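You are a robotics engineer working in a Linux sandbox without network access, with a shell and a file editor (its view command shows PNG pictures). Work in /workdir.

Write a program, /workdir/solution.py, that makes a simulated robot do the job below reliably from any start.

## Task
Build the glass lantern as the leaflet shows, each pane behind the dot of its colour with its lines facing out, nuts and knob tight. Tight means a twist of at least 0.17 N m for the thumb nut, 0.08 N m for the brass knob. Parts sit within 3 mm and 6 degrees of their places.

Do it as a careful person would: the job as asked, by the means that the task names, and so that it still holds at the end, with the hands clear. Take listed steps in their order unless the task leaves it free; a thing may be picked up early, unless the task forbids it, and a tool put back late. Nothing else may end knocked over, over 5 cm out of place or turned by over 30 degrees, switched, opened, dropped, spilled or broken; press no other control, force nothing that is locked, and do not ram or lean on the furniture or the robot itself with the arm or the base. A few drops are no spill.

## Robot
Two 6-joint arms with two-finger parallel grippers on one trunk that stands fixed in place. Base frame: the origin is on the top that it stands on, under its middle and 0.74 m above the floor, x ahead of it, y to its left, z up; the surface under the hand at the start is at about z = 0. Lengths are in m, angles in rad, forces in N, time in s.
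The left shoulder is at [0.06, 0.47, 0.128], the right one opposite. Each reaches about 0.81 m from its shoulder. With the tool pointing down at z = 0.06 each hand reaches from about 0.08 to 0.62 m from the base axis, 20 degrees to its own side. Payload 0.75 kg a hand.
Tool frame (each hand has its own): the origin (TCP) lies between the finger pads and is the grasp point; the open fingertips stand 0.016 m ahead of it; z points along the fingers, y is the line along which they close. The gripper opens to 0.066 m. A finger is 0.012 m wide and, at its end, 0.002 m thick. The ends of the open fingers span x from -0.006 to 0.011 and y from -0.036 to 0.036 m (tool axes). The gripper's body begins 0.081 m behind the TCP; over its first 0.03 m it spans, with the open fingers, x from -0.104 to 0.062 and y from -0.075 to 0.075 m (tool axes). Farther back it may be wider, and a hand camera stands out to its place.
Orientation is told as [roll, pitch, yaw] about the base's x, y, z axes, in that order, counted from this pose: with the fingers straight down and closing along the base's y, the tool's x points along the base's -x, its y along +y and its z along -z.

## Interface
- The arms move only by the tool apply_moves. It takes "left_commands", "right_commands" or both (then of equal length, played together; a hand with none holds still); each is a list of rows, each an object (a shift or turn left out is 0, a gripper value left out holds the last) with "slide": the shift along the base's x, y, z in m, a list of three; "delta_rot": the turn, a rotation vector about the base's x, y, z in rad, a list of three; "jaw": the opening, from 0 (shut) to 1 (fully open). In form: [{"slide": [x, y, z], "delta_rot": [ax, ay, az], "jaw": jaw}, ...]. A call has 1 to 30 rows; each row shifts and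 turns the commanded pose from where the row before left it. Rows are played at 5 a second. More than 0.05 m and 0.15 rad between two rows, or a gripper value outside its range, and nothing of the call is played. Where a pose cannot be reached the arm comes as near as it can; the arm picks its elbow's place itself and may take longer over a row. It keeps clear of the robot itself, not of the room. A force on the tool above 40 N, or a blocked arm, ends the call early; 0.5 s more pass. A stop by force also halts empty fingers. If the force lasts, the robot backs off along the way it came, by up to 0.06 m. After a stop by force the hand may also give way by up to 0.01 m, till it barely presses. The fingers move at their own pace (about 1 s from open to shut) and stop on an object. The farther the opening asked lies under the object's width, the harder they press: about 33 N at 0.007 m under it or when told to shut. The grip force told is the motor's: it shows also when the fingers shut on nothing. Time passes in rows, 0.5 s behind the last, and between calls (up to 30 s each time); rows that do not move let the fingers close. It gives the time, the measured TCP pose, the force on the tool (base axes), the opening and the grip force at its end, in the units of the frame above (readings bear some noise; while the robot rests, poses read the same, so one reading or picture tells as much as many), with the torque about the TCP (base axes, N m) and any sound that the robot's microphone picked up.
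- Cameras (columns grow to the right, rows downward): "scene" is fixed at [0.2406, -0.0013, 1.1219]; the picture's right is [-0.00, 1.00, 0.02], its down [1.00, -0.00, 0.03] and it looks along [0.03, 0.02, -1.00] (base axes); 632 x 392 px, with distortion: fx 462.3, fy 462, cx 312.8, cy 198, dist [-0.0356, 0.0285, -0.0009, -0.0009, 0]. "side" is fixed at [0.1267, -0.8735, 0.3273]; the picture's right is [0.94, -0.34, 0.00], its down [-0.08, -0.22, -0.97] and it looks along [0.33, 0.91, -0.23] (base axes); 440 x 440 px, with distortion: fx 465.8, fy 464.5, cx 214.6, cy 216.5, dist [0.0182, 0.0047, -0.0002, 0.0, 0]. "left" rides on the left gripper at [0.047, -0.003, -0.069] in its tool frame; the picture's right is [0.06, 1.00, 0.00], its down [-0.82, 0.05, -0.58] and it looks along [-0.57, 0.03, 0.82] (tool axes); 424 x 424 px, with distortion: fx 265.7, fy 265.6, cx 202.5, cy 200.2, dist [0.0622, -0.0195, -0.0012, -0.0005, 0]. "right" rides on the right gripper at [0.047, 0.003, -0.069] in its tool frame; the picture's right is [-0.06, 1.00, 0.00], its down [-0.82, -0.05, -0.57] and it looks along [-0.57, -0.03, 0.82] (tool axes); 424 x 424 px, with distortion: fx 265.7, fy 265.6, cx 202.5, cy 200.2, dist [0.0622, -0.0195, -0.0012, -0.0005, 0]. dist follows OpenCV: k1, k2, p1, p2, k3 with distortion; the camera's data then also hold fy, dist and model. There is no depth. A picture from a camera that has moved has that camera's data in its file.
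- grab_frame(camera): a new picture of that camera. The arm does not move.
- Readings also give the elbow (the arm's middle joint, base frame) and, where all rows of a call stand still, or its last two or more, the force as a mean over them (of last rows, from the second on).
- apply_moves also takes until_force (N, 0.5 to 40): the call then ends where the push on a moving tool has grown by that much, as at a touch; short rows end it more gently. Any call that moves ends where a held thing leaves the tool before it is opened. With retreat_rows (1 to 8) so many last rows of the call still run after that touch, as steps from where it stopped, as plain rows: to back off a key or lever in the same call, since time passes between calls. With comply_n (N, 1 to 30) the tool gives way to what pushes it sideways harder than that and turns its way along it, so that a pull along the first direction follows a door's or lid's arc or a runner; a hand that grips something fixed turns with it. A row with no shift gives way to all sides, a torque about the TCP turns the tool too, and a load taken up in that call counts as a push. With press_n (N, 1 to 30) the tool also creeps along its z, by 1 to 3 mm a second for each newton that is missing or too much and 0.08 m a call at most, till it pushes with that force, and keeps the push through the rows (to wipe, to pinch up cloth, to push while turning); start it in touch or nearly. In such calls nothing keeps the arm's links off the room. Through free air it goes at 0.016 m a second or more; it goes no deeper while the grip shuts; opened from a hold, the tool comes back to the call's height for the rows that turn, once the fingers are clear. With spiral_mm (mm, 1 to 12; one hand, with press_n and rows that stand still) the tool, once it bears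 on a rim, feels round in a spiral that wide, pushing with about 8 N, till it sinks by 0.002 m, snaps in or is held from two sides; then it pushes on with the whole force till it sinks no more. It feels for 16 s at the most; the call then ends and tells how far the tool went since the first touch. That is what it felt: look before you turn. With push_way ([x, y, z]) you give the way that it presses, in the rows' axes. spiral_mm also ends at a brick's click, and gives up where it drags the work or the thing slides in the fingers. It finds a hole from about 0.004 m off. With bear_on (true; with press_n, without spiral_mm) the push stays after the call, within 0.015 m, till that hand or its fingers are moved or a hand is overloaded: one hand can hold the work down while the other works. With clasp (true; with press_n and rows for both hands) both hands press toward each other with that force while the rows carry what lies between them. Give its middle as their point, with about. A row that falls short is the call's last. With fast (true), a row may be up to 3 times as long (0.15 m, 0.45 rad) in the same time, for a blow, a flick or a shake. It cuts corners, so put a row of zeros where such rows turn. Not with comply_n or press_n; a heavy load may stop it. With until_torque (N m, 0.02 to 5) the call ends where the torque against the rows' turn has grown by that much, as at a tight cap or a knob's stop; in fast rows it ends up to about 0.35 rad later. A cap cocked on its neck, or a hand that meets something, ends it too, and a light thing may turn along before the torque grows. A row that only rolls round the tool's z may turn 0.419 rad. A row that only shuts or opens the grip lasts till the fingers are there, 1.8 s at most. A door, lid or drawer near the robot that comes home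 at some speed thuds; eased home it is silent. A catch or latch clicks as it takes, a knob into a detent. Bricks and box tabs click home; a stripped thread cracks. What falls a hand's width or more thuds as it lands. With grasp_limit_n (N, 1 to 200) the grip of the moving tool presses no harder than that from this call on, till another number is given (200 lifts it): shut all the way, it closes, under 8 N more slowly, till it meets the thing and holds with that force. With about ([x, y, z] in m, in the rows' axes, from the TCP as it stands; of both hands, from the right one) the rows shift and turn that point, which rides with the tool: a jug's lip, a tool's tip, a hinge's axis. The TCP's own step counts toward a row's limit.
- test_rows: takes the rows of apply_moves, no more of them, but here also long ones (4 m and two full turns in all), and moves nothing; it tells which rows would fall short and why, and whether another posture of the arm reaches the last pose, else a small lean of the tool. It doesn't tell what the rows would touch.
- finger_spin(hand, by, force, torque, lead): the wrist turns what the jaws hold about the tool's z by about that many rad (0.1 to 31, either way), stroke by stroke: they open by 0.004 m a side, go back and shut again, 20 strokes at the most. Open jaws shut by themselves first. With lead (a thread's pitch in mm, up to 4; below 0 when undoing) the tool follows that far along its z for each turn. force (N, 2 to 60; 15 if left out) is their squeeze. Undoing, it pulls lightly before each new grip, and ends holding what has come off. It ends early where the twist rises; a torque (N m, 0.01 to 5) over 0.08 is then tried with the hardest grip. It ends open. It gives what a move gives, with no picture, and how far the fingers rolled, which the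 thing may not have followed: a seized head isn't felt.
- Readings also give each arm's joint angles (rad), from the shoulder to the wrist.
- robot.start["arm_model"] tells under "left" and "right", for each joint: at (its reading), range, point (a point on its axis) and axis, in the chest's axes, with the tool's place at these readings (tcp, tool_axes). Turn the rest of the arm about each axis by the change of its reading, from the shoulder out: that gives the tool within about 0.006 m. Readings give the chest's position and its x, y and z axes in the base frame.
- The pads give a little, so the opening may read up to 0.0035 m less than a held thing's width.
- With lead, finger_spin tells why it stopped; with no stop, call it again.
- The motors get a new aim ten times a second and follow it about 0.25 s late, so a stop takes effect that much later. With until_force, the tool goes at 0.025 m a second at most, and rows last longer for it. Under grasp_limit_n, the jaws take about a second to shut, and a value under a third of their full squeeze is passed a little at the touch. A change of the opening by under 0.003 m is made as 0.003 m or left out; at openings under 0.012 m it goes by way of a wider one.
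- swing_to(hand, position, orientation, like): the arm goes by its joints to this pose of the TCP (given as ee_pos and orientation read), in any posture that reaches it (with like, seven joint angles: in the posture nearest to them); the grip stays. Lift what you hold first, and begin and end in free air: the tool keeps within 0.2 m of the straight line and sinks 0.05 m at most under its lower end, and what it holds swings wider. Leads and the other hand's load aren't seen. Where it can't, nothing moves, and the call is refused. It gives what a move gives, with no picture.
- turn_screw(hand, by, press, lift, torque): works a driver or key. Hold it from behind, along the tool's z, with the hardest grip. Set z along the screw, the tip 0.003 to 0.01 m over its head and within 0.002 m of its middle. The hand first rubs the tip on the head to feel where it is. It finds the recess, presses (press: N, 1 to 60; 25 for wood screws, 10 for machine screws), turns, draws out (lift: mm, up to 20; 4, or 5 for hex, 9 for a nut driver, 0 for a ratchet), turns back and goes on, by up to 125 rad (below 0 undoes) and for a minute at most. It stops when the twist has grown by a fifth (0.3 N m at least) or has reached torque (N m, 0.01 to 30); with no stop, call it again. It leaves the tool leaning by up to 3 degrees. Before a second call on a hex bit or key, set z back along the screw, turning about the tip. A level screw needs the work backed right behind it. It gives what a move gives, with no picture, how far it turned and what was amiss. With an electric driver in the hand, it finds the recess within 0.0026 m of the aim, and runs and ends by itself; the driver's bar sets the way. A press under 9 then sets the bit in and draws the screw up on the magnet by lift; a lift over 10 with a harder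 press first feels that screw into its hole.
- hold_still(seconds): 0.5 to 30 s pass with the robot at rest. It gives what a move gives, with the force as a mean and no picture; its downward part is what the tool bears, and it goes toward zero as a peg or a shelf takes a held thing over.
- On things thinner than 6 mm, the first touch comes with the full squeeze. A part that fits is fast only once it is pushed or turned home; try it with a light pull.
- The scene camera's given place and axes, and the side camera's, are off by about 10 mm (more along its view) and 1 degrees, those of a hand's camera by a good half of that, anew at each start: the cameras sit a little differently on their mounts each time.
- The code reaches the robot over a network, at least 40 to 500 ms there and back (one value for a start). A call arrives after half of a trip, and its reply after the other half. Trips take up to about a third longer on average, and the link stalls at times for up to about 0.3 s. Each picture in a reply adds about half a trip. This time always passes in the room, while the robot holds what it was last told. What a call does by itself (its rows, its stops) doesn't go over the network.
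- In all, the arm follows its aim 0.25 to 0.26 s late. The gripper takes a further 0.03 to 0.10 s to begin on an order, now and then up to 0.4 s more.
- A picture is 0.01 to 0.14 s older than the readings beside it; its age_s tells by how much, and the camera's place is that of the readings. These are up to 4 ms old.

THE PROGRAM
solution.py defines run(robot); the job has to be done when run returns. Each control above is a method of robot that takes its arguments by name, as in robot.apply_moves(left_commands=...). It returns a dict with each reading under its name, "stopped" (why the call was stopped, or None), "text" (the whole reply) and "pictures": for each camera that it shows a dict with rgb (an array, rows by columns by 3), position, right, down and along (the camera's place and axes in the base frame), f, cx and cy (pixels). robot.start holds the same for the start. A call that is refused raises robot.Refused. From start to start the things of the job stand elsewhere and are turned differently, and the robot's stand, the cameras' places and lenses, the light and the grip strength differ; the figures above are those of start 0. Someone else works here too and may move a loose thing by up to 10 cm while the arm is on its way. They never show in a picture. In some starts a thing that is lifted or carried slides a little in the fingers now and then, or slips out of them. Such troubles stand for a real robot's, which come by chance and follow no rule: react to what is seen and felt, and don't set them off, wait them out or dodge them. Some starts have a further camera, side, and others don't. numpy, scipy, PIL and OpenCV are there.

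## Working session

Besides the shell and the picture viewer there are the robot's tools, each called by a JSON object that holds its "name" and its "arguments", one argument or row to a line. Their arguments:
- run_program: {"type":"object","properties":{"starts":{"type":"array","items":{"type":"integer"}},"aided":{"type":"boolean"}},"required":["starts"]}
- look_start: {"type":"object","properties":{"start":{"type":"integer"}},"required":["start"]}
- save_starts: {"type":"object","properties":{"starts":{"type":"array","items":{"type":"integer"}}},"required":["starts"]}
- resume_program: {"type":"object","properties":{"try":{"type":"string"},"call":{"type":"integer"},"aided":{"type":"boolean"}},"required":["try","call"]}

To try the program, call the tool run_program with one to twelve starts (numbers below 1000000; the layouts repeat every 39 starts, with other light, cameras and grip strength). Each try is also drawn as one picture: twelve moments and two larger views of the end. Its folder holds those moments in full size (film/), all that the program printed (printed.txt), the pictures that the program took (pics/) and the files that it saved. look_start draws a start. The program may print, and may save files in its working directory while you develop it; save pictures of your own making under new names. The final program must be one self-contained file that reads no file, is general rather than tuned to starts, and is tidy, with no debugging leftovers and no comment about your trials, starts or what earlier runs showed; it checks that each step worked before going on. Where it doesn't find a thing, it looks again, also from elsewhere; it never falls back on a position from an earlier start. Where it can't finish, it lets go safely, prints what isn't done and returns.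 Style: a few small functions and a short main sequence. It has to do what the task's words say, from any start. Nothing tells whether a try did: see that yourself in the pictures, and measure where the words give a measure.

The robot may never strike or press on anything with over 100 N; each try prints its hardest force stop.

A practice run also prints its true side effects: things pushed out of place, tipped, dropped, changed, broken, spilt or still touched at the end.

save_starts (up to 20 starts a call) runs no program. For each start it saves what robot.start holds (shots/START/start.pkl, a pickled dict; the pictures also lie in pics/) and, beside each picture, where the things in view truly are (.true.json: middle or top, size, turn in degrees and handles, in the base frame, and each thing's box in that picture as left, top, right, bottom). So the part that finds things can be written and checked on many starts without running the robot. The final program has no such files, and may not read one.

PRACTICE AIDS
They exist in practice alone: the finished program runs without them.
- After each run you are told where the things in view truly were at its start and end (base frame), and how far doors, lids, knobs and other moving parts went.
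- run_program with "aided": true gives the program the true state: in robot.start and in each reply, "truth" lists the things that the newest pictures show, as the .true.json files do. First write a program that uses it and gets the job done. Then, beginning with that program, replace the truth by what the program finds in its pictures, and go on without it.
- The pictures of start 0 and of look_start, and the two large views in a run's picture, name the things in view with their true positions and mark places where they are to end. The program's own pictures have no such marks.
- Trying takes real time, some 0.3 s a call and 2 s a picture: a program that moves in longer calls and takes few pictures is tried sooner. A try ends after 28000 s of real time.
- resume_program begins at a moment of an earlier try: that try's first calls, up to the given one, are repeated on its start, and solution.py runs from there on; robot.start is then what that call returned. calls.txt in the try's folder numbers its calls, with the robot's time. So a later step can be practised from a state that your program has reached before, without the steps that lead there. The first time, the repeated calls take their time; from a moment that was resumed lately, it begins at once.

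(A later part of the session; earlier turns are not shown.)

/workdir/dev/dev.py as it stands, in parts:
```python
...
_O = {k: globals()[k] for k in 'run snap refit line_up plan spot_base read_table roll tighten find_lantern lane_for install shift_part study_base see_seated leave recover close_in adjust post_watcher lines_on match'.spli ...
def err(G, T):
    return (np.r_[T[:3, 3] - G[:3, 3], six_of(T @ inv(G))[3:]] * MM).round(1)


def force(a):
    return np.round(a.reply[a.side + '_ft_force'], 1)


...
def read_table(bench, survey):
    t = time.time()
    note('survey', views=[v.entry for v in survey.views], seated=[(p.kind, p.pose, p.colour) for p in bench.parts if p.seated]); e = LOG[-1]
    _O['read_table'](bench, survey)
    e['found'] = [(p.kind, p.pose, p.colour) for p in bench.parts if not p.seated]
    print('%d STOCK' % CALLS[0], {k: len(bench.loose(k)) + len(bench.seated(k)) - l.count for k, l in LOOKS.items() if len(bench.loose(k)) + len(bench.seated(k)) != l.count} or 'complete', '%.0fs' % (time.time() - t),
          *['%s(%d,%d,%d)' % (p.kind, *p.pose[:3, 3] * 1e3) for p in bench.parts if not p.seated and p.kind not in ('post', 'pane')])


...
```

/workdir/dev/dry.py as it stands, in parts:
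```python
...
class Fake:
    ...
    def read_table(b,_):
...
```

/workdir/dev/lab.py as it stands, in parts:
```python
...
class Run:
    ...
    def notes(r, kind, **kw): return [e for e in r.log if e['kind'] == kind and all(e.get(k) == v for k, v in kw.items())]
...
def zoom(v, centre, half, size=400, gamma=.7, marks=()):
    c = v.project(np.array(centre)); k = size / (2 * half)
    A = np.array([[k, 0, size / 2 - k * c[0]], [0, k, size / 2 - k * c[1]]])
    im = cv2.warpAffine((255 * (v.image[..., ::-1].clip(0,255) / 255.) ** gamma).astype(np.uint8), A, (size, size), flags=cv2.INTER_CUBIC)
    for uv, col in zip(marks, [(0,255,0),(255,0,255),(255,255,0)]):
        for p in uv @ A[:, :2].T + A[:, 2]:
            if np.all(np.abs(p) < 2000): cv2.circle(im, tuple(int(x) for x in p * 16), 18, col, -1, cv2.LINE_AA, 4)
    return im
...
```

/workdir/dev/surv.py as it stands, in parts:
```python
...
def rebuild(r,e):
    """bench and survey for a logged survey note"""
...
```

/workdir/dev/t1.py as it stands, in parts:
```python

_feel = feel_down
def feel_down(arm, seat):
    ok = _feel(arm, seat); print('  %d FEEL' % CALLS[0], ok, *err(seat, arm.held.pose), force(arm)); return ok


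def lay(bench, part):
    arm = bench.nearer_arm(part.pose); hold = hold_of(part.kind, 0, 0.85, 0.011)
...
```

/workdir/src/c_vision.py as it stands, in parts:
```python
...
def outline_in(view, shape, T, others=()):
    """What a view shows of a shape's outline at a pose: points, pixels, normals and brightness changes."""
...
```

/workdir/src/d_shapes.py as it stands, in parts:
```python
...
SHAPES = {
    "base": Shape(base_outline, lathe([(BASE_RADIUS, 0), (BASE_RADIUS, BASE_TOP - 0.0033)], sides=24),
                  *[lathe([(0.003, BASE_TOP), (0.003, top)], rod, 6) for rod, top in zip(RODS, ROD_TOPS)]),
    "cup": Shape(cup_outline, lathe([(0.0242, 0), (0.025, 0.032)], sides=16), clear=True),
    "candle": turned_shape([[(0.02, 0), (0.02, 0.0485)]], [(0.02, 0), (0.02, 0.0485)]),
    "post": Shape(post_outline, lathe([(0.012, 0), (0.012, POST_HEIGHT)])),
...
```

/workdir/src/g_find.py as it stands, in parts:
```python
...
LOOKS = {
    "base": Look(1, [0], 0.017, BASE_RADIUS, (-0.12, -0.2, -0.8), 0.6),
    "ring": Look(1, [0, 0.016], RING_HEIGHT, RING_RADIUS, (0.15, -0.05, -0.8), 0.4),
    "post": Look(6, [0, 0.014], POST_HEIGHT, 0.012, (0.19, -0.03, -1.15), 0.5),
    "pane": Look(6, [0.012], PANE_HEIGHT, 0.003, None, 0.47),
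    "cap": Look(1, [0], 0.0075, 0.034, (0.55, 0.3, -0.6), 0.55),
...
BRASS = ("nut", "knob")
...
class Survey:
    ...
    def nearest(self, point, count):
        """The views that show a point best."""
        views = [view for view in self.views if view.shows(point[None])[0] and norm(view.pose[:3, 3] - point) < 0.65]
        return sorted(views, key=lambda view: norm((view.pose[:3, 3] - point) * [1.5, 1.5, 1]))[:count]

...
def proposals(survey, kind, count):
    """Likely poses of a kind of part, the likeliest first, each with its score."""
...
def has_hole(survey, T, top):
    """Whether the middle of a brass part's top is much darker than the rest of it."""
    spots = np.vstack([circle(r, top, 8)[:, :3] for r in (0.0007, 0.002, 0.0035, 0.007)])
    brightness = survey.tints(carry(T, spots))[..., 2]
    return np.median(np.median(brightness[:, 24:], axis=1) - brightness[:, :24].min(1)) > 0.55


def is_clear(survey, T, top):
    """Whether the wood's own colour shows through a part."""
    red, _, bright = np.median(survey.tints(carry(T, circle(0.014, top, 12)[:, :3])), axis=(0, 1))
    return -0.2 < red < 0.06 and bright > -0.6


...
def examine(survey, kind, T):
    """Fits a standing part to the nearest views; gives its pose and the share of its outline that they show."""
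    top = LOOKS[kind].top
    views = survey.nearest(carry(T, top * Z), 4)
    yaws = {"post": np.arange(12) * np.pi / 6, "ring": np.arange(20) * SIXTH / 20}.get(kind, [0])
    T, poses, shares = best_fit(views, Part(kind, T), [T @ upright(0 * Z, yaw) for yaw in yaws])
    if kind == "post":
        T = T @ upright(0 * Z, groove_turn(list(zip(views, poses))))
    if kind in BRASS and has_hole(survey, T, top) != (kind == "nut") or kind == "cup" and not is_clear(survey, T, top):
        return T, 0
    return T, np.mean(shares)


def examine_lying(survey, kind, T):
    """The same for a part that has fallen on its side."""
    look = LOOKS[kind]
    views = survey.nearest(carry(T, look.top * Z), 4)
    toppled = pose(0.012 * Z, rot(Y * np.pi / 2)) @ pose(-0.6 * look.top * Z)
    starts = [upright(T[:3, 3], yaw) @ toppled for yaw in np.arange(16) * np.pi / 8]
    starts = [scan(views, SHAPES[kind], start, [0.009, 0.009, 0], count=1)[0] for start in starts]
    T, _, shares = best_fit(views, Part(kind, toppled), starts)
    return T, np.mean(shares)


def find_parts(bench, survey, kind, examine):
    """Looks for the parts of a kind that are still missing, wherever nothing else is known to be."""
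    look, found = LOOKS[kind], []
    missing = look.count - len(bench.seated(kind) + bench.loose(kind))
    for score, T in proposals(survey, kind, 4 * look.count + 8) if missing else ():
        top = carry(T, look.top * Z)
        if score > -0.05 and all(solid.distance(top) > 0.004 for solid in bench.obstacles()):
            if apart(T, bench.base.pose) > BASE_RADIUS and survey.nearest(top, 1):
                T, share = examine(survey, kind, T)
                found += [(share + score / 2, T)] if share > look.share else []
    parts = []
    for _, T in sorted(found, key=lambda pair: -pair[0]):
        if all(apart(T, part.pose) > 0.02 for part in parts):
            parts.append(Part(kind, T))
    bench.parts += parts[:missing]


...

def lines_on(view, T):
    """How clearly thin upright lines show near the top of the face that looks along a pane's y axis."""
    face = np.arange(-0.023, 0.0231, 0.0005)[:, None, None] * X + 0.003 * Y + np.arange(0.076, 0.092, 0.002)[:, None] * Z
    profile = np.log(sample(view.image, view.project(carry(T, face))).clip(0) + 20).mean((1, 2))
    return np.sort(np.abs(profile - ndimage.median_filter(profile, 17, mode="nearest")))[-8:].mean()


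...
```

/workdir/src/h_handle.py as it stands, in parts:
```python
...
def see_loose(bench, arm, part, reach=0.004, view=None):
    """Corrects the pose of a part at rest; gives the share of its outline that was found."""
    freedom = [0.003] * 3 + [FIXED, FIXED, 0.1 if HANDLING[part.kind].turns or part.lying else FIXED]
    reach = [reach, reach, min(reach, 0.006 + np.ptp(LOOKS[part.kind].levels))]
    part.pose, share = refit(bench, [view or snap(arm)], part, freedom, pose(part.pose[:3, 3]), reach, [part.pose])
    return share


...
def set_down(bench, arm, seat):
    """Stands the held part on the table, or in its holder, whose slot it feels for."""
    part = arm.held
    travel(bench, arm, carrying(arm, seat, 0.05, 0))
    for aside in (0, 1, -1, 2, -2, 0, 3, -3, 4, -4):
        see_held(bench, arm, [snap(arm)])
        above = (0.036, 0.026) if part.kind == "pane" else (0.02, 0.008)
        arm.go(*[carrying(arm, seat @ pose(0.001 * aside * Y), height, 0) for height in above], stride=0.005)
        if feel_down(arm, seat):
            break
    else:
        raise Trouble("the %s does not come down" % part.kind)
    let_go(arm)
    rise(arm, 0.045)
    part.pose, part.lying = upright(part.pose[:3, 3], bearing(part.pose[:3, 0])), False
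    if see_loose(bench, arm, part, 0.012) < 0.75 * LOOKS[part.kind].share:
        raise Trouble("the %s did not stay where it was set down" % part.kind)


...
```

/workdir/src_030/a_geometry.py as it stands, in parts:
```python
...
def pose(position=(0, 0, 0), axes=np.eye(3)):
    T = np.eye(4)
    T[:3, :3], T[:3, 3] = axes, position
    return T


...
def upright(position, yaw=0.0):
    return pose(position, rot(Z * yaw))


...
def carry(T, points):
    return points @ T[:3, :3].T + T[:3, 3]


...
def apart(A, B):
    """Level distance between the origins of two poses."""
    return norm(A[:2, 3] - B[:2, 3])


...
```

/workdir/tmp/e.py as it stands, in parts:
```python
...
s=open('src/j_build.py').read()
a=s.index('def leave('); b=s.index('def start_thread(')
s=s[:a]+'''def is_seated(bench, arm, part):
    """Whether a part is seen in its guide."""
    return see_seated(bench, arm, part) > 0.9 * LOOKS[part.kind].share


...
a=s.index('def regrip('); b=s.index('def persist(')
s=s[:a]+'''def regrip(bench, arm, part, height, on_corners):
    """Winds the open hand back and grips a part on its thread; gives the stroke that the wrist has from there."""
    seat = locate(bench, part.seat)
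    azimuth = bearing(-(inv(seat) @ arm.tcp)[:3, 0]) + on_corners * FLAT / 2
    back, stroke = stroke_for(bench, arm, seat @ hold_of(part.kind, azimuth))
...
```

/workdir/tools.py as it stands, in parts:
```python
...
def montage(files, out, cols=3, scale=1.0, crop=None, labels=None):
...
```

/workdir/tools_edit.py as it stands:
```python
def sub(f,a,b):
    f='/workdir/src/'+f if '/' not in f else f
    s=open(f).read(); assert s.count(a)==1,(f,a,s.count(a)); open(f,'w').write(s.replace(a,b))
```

{"name": "run_program", "arguments": {
  "starts": [7,24]
}}

```text
start 7: the program ran to its end; ended at 984 s after 455 calls; force stops 0; side effects: none; picture: runs/031_start7/film.png
truly, at the start (base frame, m): slate lantern base middle [0.198, -0.024, 0.072], turned -84.0 degrees; grooved post middle [0.219, 0.276, 0.067], turned 29.0 degrees; grooved post middle [0.25, 0.219, 0.067], turned 29.0 degrees; grooved post middle [0.281, 0.162, 0.067], turned 29.0 degrees; grooved post middle [0.272, 0.305, 0.067], turned 29.0 degrees; grooved post middle [0.303, 0.248, 0.067], turned 29.0 degrees; grooved post middle [0.334, 0.191, 0.067], turned 29.0 degrees; red pane middle [0.211, -0.326, 0.062], turned -166.0 degrees; orange pane middle [0.181, -0.21, 0.062], turned -166.0 degrees; yellow pane middle [0.23, -0.404, 0.062], turned -166.0 degrees; green pane middle [0.191, -0.248, 0.062], turned -166.0 degrees; blue pane middle [0.221, -0.365, 0.062], turned -166.0 degrees; purple pane middle [0.201, -0.287, 0.062], turned -166.0 degrees; glass candle cup middle [0.432, 0.037, 0.016], turned 122.0 degrees; votive candle middle [0.599, -0.449, 0.025], turned -63.0 degrees; top ring middle [0.558, 0.256, 0.02], turned -96.0 degrees
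truly, at the end (base frame, m): slate lantern base middle [0.198, -0.024, 0.072], turned -84.0 degrees; grooved post middle [0.219, 0.276, 0.067], turned 29.0 degrees; grooved post middle [0.25, 0.219, 0.067], turned 29.0 degrees; grooved post middle [0.099, 0.151, 0.053], turned 90.0 degrees; grooved post middle [0.271, 0.305, 0.067], turned 29.0 degrees; grooved post middle [0.303, 0.248, 0.067], turned 29.0 degrees; grooved post middle [0.334, 0.191, 0.067], turned 29.0 degrees; red pane middle [0.21, -0.326, 0.062], turned -166.0 degrees; orange pane middle [0.183, -0.209, 0.062], turned -166.0 degrees; yellow pane middle [0.231, -0.403, 0.062], turned -166.0 degrees; green pane middle [0.192, -0.248, 0.062], turned -166.0 degrees; blue pane middle [0.22, -0.362, 0.062], turned -166.0 degrees; purple pane middle [0.201, -0.287, 0.062], turned -166.0 degrees; glass candle cup middle [0.432, 0.037, 0.016], turned 122.0 degrees; votive candle middle [0.599, -0.449, 0.025], turned -63.0 degrees; top ring middle [0.56, 0.257, 0.02], turned -96.0 degrees
 -0.5
  405 fit loose/close_in post 0.99 n[134] 0.3 -0.1 0.1 0.0 0.0 0.1
  408 fit loose/close_in post 0.98 n[134] -0.0 -0.2 0.2 0.0 0.0 0.0
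  411 fit loose/close_in post 0.99 n[134] 0.0 0.1 0.1 0.0 0.0 -0.1
  412 grip post opening 0.0227 off 1.1 -0.7 0.3 
  419 fit held/set_down post 0.91 n[106] 0.8 0.2 -0.1 -0.0 -0.0 -0.6
  423 FEEL True 0.6 -2.5 -1.6 -0.7 -0.2 -0.2 [-1.8  5.9 -5. ]
  426 fit loose/set_down post 0.78 n[134] -0.4 3.5 0.4 0.0 0.0 -0.3
426 ---- back top ring
  426 plan ring  left cost 0.03 lean 0.00 q5 1.24 -> 0.07  (0.0s)
  428 fit loose/take ring 0.91 n[144] 1.1 -0.0 0.4 0.0 0.0 -0.0
  431 fit loose/close_in ring 0.90 n[128] 0.4 0.4 0.1 0.0 -0.0 -0.1
  434 fit loose/close_in ring 0.85 n[110] -0.0 -0.0 0.1 0.0 -0.0 0.0
  435 grip ring opening 0.0568 off 0.3 -0.8 1.5 
  442 fit held/set_down ring 0.69 n[85] 1.4 3.7 -0.6 -0.3 -0.2 2.8
  446 FEEL True 1.5 0.5 -0.8 -0.3 -0.4 0.1 [ 2.9 -1.6 -2.3]
  449 fit loose/set_down ring 0.88 n[140] -0.4 0.1 0.3 -0.0 0.0 -0.1
455 END

start 24: the program ran to its end; ended at 1164 s after 586 calls; force stops 0; side effects: none; picture: runs/031_start24/film.png
truly, at the start (base frame, m): slate lantern base middle [0.181, 0.02, 0.072], turned 12.0 degrees; grooved post middle [0.261, 0.353, 0.067], turned -19.0 degrees; grooved post middle [0.24, 0.292, 0.067], turned -19.0 degrees; grooved post middle [0.219, 0.23, 0.067], turned -19.0 degrees; grooved post middle [0.318, 0.334, 0.067], turned -19.0 degrees; grooved post middle [0.297, 0.272, 0.067], turned -19.0 degrees; grooved post middle [0.276, 0.211, 0.067], turned -19.0 degrees; red pane middle [0.305, -0.322, 0.062], turned 170.0 degrees; orange pane middle [0.326, -0.203, 0.062], turned 170.0 degrees; yellow pane middle [0.291, -0.4, 0.062], turned 170.0 degrees; green pane middle [0.319, -0.243, 0.062], turned 170.0 degrees; blue pane middle [0.298, -0.361, 0.062], turned 170.0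 degrees; purple pane middle [0.312, -0.282, 0.062], turned 170.0 degrees; glass candle cup middle [0.444, 0.044, 0.016], turned 136.0 degrees; votive candle middle [0.166, -0.177, 0.025], turned -35.0 degrees; top ring middle [0.596, 0.352, 0.02], turned -107.0 degrees
truly, at the end (base frame, m): slate lantern base middle [0.197, -0.015, 0.072], turned 1.0 degrees; grooved post middle [0.261, 0.353, 0.067], turned -19.0 degrees; grooved post middle [0.24, 0.292, 0.067], turned -19.0 degrees; grooved post middle [0.219, 0.23, 0.067], turned -19.0 degrees; grooved post middle [0.342, 0.122, 0.053], turned -60.0 degrees; grooved post middle [0.297, 0.272, 0.067], turned -19.0 degrees; grooved post middle [0.276, 0.211, 0.067], turned -19.0 degrees; red pane middle [0.306, -0.322, 0.062], turned 170.0 degrees; orange pane middle [0.326, -0.203, 0.062], turned 170.0 degrees; yellow pane middle [0.291, -0.4, 0.062], turned 170.0 degrees; green pane middle [0.32, -0.243, 0.062], turned 170.0 degrees; blue pane middle [0.3, -0.361, 0.062], turned 170.0 degrees; purple pane middle [0.315, -0.282, 0.062], turned 170.0 degrees; glass candle cup middle [0.444, 0.044, 0.016], turned 136.0 degrees; votive candle middle [0.166, -0.177, 0.025], turned -35.0 degrees; top ring middle [0.594, 0.352, 0.02], turned -108.0 degrees
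fit loose/take post 0.91 n[133] 0.6 -0.3 -2.0 0.0 -0.0 0.2
  539 fit loose/close_in post 0.94 n[133] -0.2 0.0 0.8 0.0 -0.0 0.2
  542 fit loose/close_in post 0.90 n[127] 0.3 0.1 0.3 0.0 -0.0 0.4
  543 grip post opening 0.0227 off 0.4 -1.1 0.9 
  550 fit held/set_down post 0.97 n[108] 1.3 -0.2 1.0 -0.3 -0.9 -0.2
  554 FEEL True 1.7 -2.3 -0.8 -0.8 -0.6 0.1 [-1.  -0.2 -2.8]
  557 fit loose/set_down post 0.82 n[133] -3.1 2.7 -0.5 0.0 -0.0 -0.2
557 ---- back top ring
  557 plan ring  left cost 0.01 lean 0.00 q5 -0.33 -> -0.13  (0.0s)
  559 fit loose/take ring 0.92 n[133] 0.2 0.2 0.4 -0.0 0.0 0.1
  562 fit loose/close_in ring 0.89 n[111] -0.1 -0.2 -0.0 -0.0 0.0 -0.0
  565 fit loose/close_in ring 0.86 n[104] -0.3 -0.0 0.5 -0.0 -0.0 -0.1
  566 grip ring opening 0.0567 off 0.1 -0.7 1.6 
  573 fit held/set_down ring 0.74 n[83] -2.1 -0.8 -0.5 -0.2 -0.5 -1.7
  577 FEEL True -1.2 -0.2 -1.1 0.1 -0.1 -0.1 [19.8 -2.5  1.2]
  580 fit loose/set_down ring 0.92 n[129] -0.3 -0.5 -0.0 -0.0 0.0 -0.1
586 END
```

```bash
cd /workdir; for s in 7 24; do echo == $s; grep -E "^[0-9]+ |Trouble|LAY|laid|LAID|FEEL|STOP|set_down|plan (nut|knob)" runs/031_start$s/printed.txt | sed -n '/---- lay/,$p' | grep -v "held/" | sed 's/ \+/ /g; s/ -0\.0\b/ 0/g; s/ 0\.0\b/ 0/g; s/fit loose.//' | cut -c1-170; done
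```

```text
== 7
100 ---- lay nut
 100 plan nut left cost 0.54 lean -0.12 q5 -1.73 -> -0.05 (0.9s)
 118 FEEL True 1.3 0.6 -2.1 0.2 -0.9 0 [ 3.4 -0.9 -0.7]
 121 set_down nut 0.81 n[64] -0.8 0 1.2 0 0 0
121 SHIFTED nut [0.221 0.199] [0.479 0.453]
LAY nut 0.06351910274336085 0.040934000522137456
 149 FEEL True 1.1 -0.6 -1.6 -0.2 -0.4 -0.8 [ 0.4 -1.7 -1.6]
 152 set_down nut 0.45 n[63] 3.3 -2.2 -10.6 0 0 0
LAID BUT SEEN STANDING
152 ---- lay knob
 152 plan knob right cost 0.00 lean 0.00 q5 -0.06 -> -0.14 (0.1s)
 169 FEEL True 0.3 -0.2 -1.7 0.3 -0.4 -0.1 [ 1.1 0.9 -3.1]
 172 set_down knob 0.84 n[50] -0.1 -1.1 1.4 0 0 0
172 SHIFTED knob [ 0.335 -0.331] [ 0.318 -0.141]
LAY knob 0.05880358011659843 0.021611920339223413
 189 FEEL True 2.6 0 -0.9 0.2 -0.3 0 [ 3.8 2.9 -2.6]
 192 set_down knob 0.30 n[48] 12.6 0.3 -9.2 0 0 0
laid: the knob did not stay where it was set down
259 STOCK complete 26s ring(567,257,16) cap(416,-334,0) candle(604,-450,0) cup(442,36,-1) nut(241,139,14) nut(182,243,13) nut(479,456,12) knob(307,-143,8)
259 ---- stand knob
 259 plan knob right cost 0.22 lean -0.89 q5 0.60 -> -2.08 (0.1s)
 276 FEEL True -0.8 -0.8 -0.6 0.3 -0.2 0.1 [ 1.6 0.1 -1.9]
 279 set_down knob 0.94 n[26] 0.4 0.9 -1.8 0 0 0
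279 SHIFTED knob [ 0.308 -0.143] [ 0.414 -0.124]
279 ---- back blue pane
 306 FEEL True 0.4 0.8 0.9 0.4 -0.3 -0.3 [ 0.9 -1.4 -5.1]
 309 set_down pane 0.68 n[75] 2.9 5.4 -6.3 0 0 0.3
309 ---- back purple pane
 336 FEEL True -0.2 2.5 -0.6 0.7 -0.2 0.1 [ 0.6 1.4 -4.5]
 339 set_down pane 0.90 n[62] 0.2 0.8 -1.1 0 0 1.3
339 ---- back red pane
 366 FEEL True -0.3 1.1 -2.1 0.6 -0.1 -0.2 [-1.8 -1.7 -3.3]
 369 set_down pane 0.94 n[58] 0.2 -1.2 0.1 0 0 0.4
369 ---- back orange pane
 396 FEEL True 1.4 2.8 0.2 0.4 -0.3 -0.1 [-1.4 -2.6 -4.3]
 399 set_down pane 0.74 n[85] 1.3 -1.7 -2.1 0 0 -1.3
399 ---- back post 1
 423 FEEL True 0.6 -2.5 -1.6 -0.7 -0.2 -0.2 [-1.8 5.9 -5. ]
 426 set_down post 0.78 n[134] -0.4 3.5 0.4 0 0 -0.3
426 ---- back top ring
 446 FEEL True 1.5 0.5 -0.8 -0.3 -0.4 0.1 [ 2.9 -1.6 -2.3]
 449 set_down ring 0.88 n[140] -0.4 0.1 0.3 0 0 -0.1
455 END 
== 24
214 ---- lay nut
 214 plan nut left cost 0.39 lean -0.12 q5 -0.76 -> 0.01 (0.6s)
 232 FEEL True 2.2 -2.1 -0.9 -0.4 -0.7 0.1 [-3. 1.4 -3.8]
 235 set_down nut 0.86 n[65] -0.9 -0.2 0.2 0 0 0
235 SHIFTED nut [0.198 0.307] [0.431 0.258]
LAY nut 0.0610127782970383 0.02525739154672486
 270 FEEL True 0.3 1.0 -0.8 0 -0.5 0 [-5. 4.6 -3.9]
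 273 set_down nut 0.38 n[64] -0.3 -1.0 1.1 0 0 0
laid: the nut did not stay where it was set down
273 ---- lay knob
 273 plan knob right cost 0.00 lean 0.00 q5 -0.00 -> 0.10 (0.1s)
 296 FEEL True 1.0 -0.4 -1.5 0.1 -0.6 -0.2 [-3.9 -0.6 -0.8]
 299 set_down knob 0.70 n[50] -0.9 -0.6 1.3 0 0 0
299 SHIFTED knob [ 0.519 -0.348] [ 0.478 -0.429]
LAY knob 0.06028573747878922 0.014467879497158095
 315 FEEL True 1.2 -1.3 -2.7 0 -0.5 0.4 [-15.6 1.7 -1.5]
 318 set_down knob 0.31 n[48] 14.2 -8.2 1.7 0 0 0
laid: the knob did not stay where it was set down
385 STOCK complete 26s ring(606,343,17) cap(390,-111,0) candle(168,-178,0) cup(449,37,0) nut(217,363,15) nut(177,250,14) knob(485,-435,-2) nut(430,265,12)
385 ---- stand nut
 385 plan nut left cost 0.10 lean 0.97 q5 -2.28 -> -0.70 (0.1s)
 403 FEEL True 0 1.2 -2.8 -0.2 -0.1 0 [ 19.2 -10.5 1.1]
 406 set_down nut 0.81 n[62] -0.7 -0.9 -2.1 0 0 0
406 SHIFTED nut [0.431 0.265] [0.413 0.18 ]
406 ---- back yellow pane
 434 FEEL True 0.5 1.3 1.2 0.2 -0.9 -0.2 [3. 0.2 1.4]
 437 set_down pane 0.94 n[70] -0.5 -1.3 -1.4 0 0 -0.4
437 ---- back green pane
 465 FEEL True 2.2 1.6 0.7 0.3 -0.5 0.1 [-3.1 -4.2 -3.6]
 468 set_down pane 0.78 n[71] -0.3 -1.0 0.5 0 0 0
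468 ---- back blue pane
 499 FEEL True 1.1 2.5 1.9 0.5 -0.5 -0.3 [ 0.9 -1. -0.6]
 502 set_down pane 0.75 n[84] 0.9 -3.2 -1.7 0 0 -0.2
502 ---- back purple pane
 530 FEEL True 2.7 1.1 0.6 -0.1 -0.3 -0.2 [-4.4 -3.3 -5.6]
 533 set_down pane 0.76 n[96] -1.4 -1.7 -0.3 0 0 -0.8
533 ---- back post 1
 554 FEEL True 1.7 -2.3 -0.8 -0.8 -0.6 0.1 [-1. -0.2 -2.8]
 557 set_down post 0.82 n[133] -3.1 2.7 -0.5 0 0 -0.2
557 ---- back top ring
 577 FEEL True -1.2 -0.2 -1.1 0.1 -0.1 -0.1 [19.8 -2.5 1.2]
 580 set_down ring 0.92 n[129] -0.3 -0.5 0 0 0 -0.1
586 END 
```

```bash
cd /workdir
cat > tmp/a.py <<'EOF'
from dev.surv import *
import time
ims=[];labs=[]
for d in ('031_start7','031_start24'):
    r=Run(d); e=r.notes('survey')[-1]; b,S=rebuild(r,e)
    for k,T,c in e['found']:
        if k in BRASS:
            out=[]
            for kind in BRASS:
                P=[(sc,G) for sc,G in proposals(S,kind,20) if apart(G,T)<.02]
                for sc,G in P:
                    t=time.time(); a,l=examine(S,kind,G),examine_lying(S,kind,G)
                    out.append('%s@%d sc%.2f S%.2f L%.2f'%(kind,G[2,3]*1e3,sc,a[1],l[1]))
            print(d,k,(T[:3,3]*1e3).round(),'lying' if T[2,2]<.3 else '',*out,'%.1fs'%(time.time()-t),sep=' | ')
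            if T[0,3]>.3:
                for v in S.nearest(carry(T,.01*Z),2): ims.append(zoom(v,carry(T,.01*Z),26,200,marks=[outline_in(v,SHAPES[k],T)[1]])); labs.append(d[9:]+k)
montage(ims,'tmp/m1.png',8,labels=labs)
EOF
./py tmp/a.py
```

```text
031_start7 | nut | [242. 140.  14.] |  | nut@14 sc0.48 S0.94 L0.65 | nut@0 sc0.34 S0.00 L0.65 | knob@0 sc0.51 S0.00 L0.57 | 0.6s
031_start7 | nut | [183. 244.  14.] |  | nut@14 sc0.50 S0.91 L0.68 | nut@0 sc0.47 S0.72 L0.71 | knob@0 sc0.50 S0.00 L0.63 | 0.6s
031_start7 | nut | [480. 456.  13.] |  | nut@0 sc0.37 S0.00 L0.93 | nut@14 sc0.26 S0.68 L0.59 | knob@0 sc0.42 S0.68 L0.60 | 0.4s
031_start7 | knob | [ 308. -143.    9.] | lying | nut@14 sc0.17 S0.65 L0.72 | nut@0 sc0.16 S0.65 L0.61 | knob@0 sc0.19 S0.00 L0.71 | 0.6s
031_start24 | nut | [218. 363.  15.] |  | nut@14 sc0.67 S0.95 L0.63 | nut@0 sc0.60 S0.71 L0.63 | knob@0 sc0.65 S0.00 L0.59 | 0.5s
031_start24 | nut | [178. 250.  14.] |  | nut@14 sc0.66 S0.95 L0.67 | nut@0 sc0.55 S0.71 L0.61 | knob@0 sc0.55 S0.00 L0.55 | 0.6s
031_start24 | knob | [ 485. -436.   -2.] |  | nut@0 sc0.26 S0.00 L0.86 | nut@14 sc0.25 S0.00 L0.60 | knob@0 sc0.32 S0.55 L0.84 | 0.6s
031_start24 | nut | [431. 265.  12.] | lying | nut@0 sc0.38 S0.00 L0.88 | nut@14 sc0.30 S0.00 L0.54 | knob@0 sc0.48 S0.49 L0.55 | 0.6s
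```

View /workdir/tmp/m1.png

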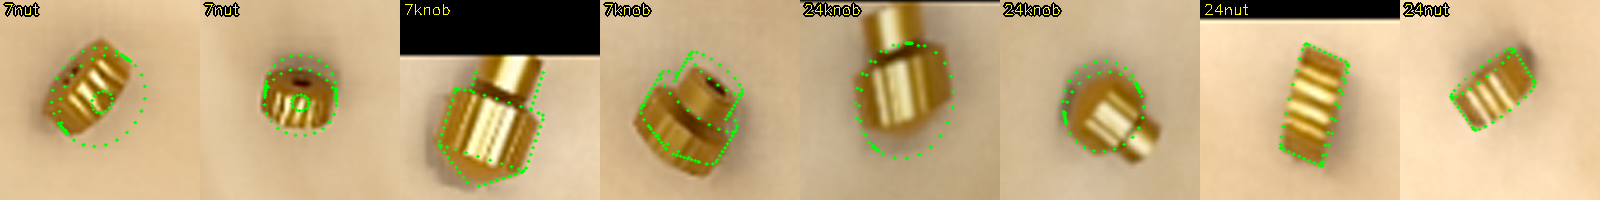

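```bash
cd /workdir && cat > tmp/e1.py <<'EOF'
from tools_edit import sub
G='src/g_find.py'
sub(G,'''    starts = [upright(T[:3, 3], yaw) @ toppled for yaw in np.arange(16) * np.pi / 8]
''','''    starts = [upright([*T[:2, 3], level], yaw) @ toppled for level in look.levels for yaw in np.arange(16) * np.pi / 8]
''')
EOF
./py tmp/e1.py; ./build.sh dev/hooks.py dev/dev.py; cat > tmp/a.py <<'EOF'
from dev.surv import *
import os,time
D=sorted(os.path.basename(os.path.dirname(f)) for f in glob.glob('runs/0[23]*/log.pkl') if '028'<=os.path.basename(os.path.dirname(f))<'031')
for d in D[int(sys.argv[1])::2]:
    r=Run(d)
    for i,e in enumerate(r.notes('survey')[:3]):
        if 'found' not in e: continue
        b,S=rebuild(r,e)
        for k,T,c in e['found']:
            if k in BRASS:
                a=examine(S,k,T)[1]
                print(d,e['call'],k,'%.2f'%a,*['%.2f'%examine_lying(S,kind,T)[1] for kind in BRASS if a<.8],flush=True)
EOF
export OMP_NUM_THREADS=1 OPENBLAS_NUM_THREADS=1; (./py tmp/a.py 0 > tmp/o1.txt 2>&1 & ./py tmp/a.py 1 > tmp/o2.txt 2>&1; wait); cat tmp/o1.txt tmp/o2.txt | wc -l; cat tmp/o1.txt tmp/o2.txt | awk 'NF>4 {m=($5>$6)?$5:$6; printf "%.2f %s %s %s %s %s %s\n", $4-m, $1,$2,$3,$4,$5,$6}' | sort -n | head -14
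```

```text
2223 solution.py
237
0.06 030_start107 233 nut 0.67 0.61 0.51
0.06 030_start111 103 nut 0.74 0.68 0.49
0.08 028_start75 102 nut 0.74 0.66 0.55
0.08 029_start86 103 nut 0.73 0.65 0.55
0.09 030_start104 100 nut 0.67 0.58 0.47
0.09 030_start107 233 nut 0.77 0.68 0.57
0.11 029_start90 102 nut 0.72 0.61 0.54
0.14 028_start75 102 nut 0.73 0.59 0.51
0.14 030_start104 230 nut 0.68 0.54 0.47
0.15 029_start90 500 nut 0.76 0.61 0.59
0.16 028_start75 185 nut 0.75 0.57 0.59
0.16 030_start104 100 nut 0.72 0.56 0.47
0.16 030_start111 270 nut 0.75 0.59 0.48
0.17 029_start90 248 nut 0.74 0.57 0.53
```

```bash
cd /workdir && cat > tmp/e1.py <<'EOF'
from tools_edit import sub
G='src/g_find.py'
sub(G,'''    if kind in BRASS and has_hole(survey, T, top) != (kind == "nut") or kind == "cup" and not is_clear(survey, T, top):
        return T, 0
    return T, np.mean(shares)
''','''    return T, np.mean(shares) * is_genuine(survey, kind, T, np.mean(shares))
''')
sub(G,'''def find_parts(''','''def is_genuine(survey, kind, T, share):
    """Tells a part whose outline fits by this share from the things that look like it."""
    top = LOOKS[kind].top
    if kind not in BRASS:
        return kind != "cup" or is_clear(survey, T, top)
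    if share < LOOKS[kind].share or has_hole(survey, T, top) != (kind == "nut"):
        return False
    return share > 0.8 or all(examine_lying(survey, other, T)[1] < share for other in BRASS)


def find_parts(''')
sub(G,'''    top = LOOKS[kind].top
    views = survey.nearest(carry(T, top * Z), 4)
    yaws =''','''    views = survey.nearest(carry(T, LOOKS[kind].top * Z), 4)
    yaws =''')
sub('src/h_handle.py','see_loose(bench, arm, part, 0.012) < 0.75 * LOOKS','see_loose(bench, arm, part, 0.012) < LOOKS')
sub('dev/dev.py','''def lines_on(view, T):''','''_feel = feel_down
def feel_down(arm, seat):
    ok = _feel(arm, seat); print('  %d FEEL' % CALLS[0], ok, *err(seat, arm.held.pose), force(arm)); return ok


def lines_on(view, T):''')
sub('dev/dev.py',"'%s(%d,%d,%d)' % (p.kind, *p.pose","'%s(%d,%d,%d)' % (p.kind + 'L' * int(p.lying), *p.pose")
EOF
./py tmp/e1.py; ./build.sh dev/hooks.py dev/dev.py; cat > tmp/a.py <<'EOF'
from dev.surv import *
for d in ('031_start7','031_start24'):
    r=Run(d); e=r.notes('survey')[-1]; b,S=rebuild(r,e); s.read_table(b,S) if 0 else s._O['read_table'](b,S)
    print([(p.kind,p.lying,(p.pose[:3,3]*1e3).round()) for p in b.parts if p.kind in BRASS])
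EOF
./py tmp/a.py; ./py tmp/dry.py 36 | cut -c1-200; rm -rf src_032; cp -r src src_032
```

```text
2235 solution.py
  0 LANTERN -0.1 -0.6 -1.0 -0.0 -0.0 0.1 1s
[('nut', np.False_, array([242., 140.,  14.])), ('nut', np.False_, array([183., 244.,  14.])), ('nut', np.True_, array([481., 458.,  13.])), ('knob', np.True_, array([ 308., -143.,    9.]))]
  0 LANTERN -0.1 0.1 -0.3 0.0 0.0 0.0 1s
[('nut', np.False_, array([218., 363.,  15.])), ('nut', np.False_, array([178., 250.,  14.])), ('nut', np.True_, array([431., 265.,  12.])), ('knob', np.True_, array([ 469., -424.,   11.]))]
36 | 20s | missing {} | 0 SHIFTED nut [0.178 0.298] [0.11  0.068] | 0 SHIFTED nut [0.194 0.427] [0.126 0.26 ] | calls 944 rows 5808
```

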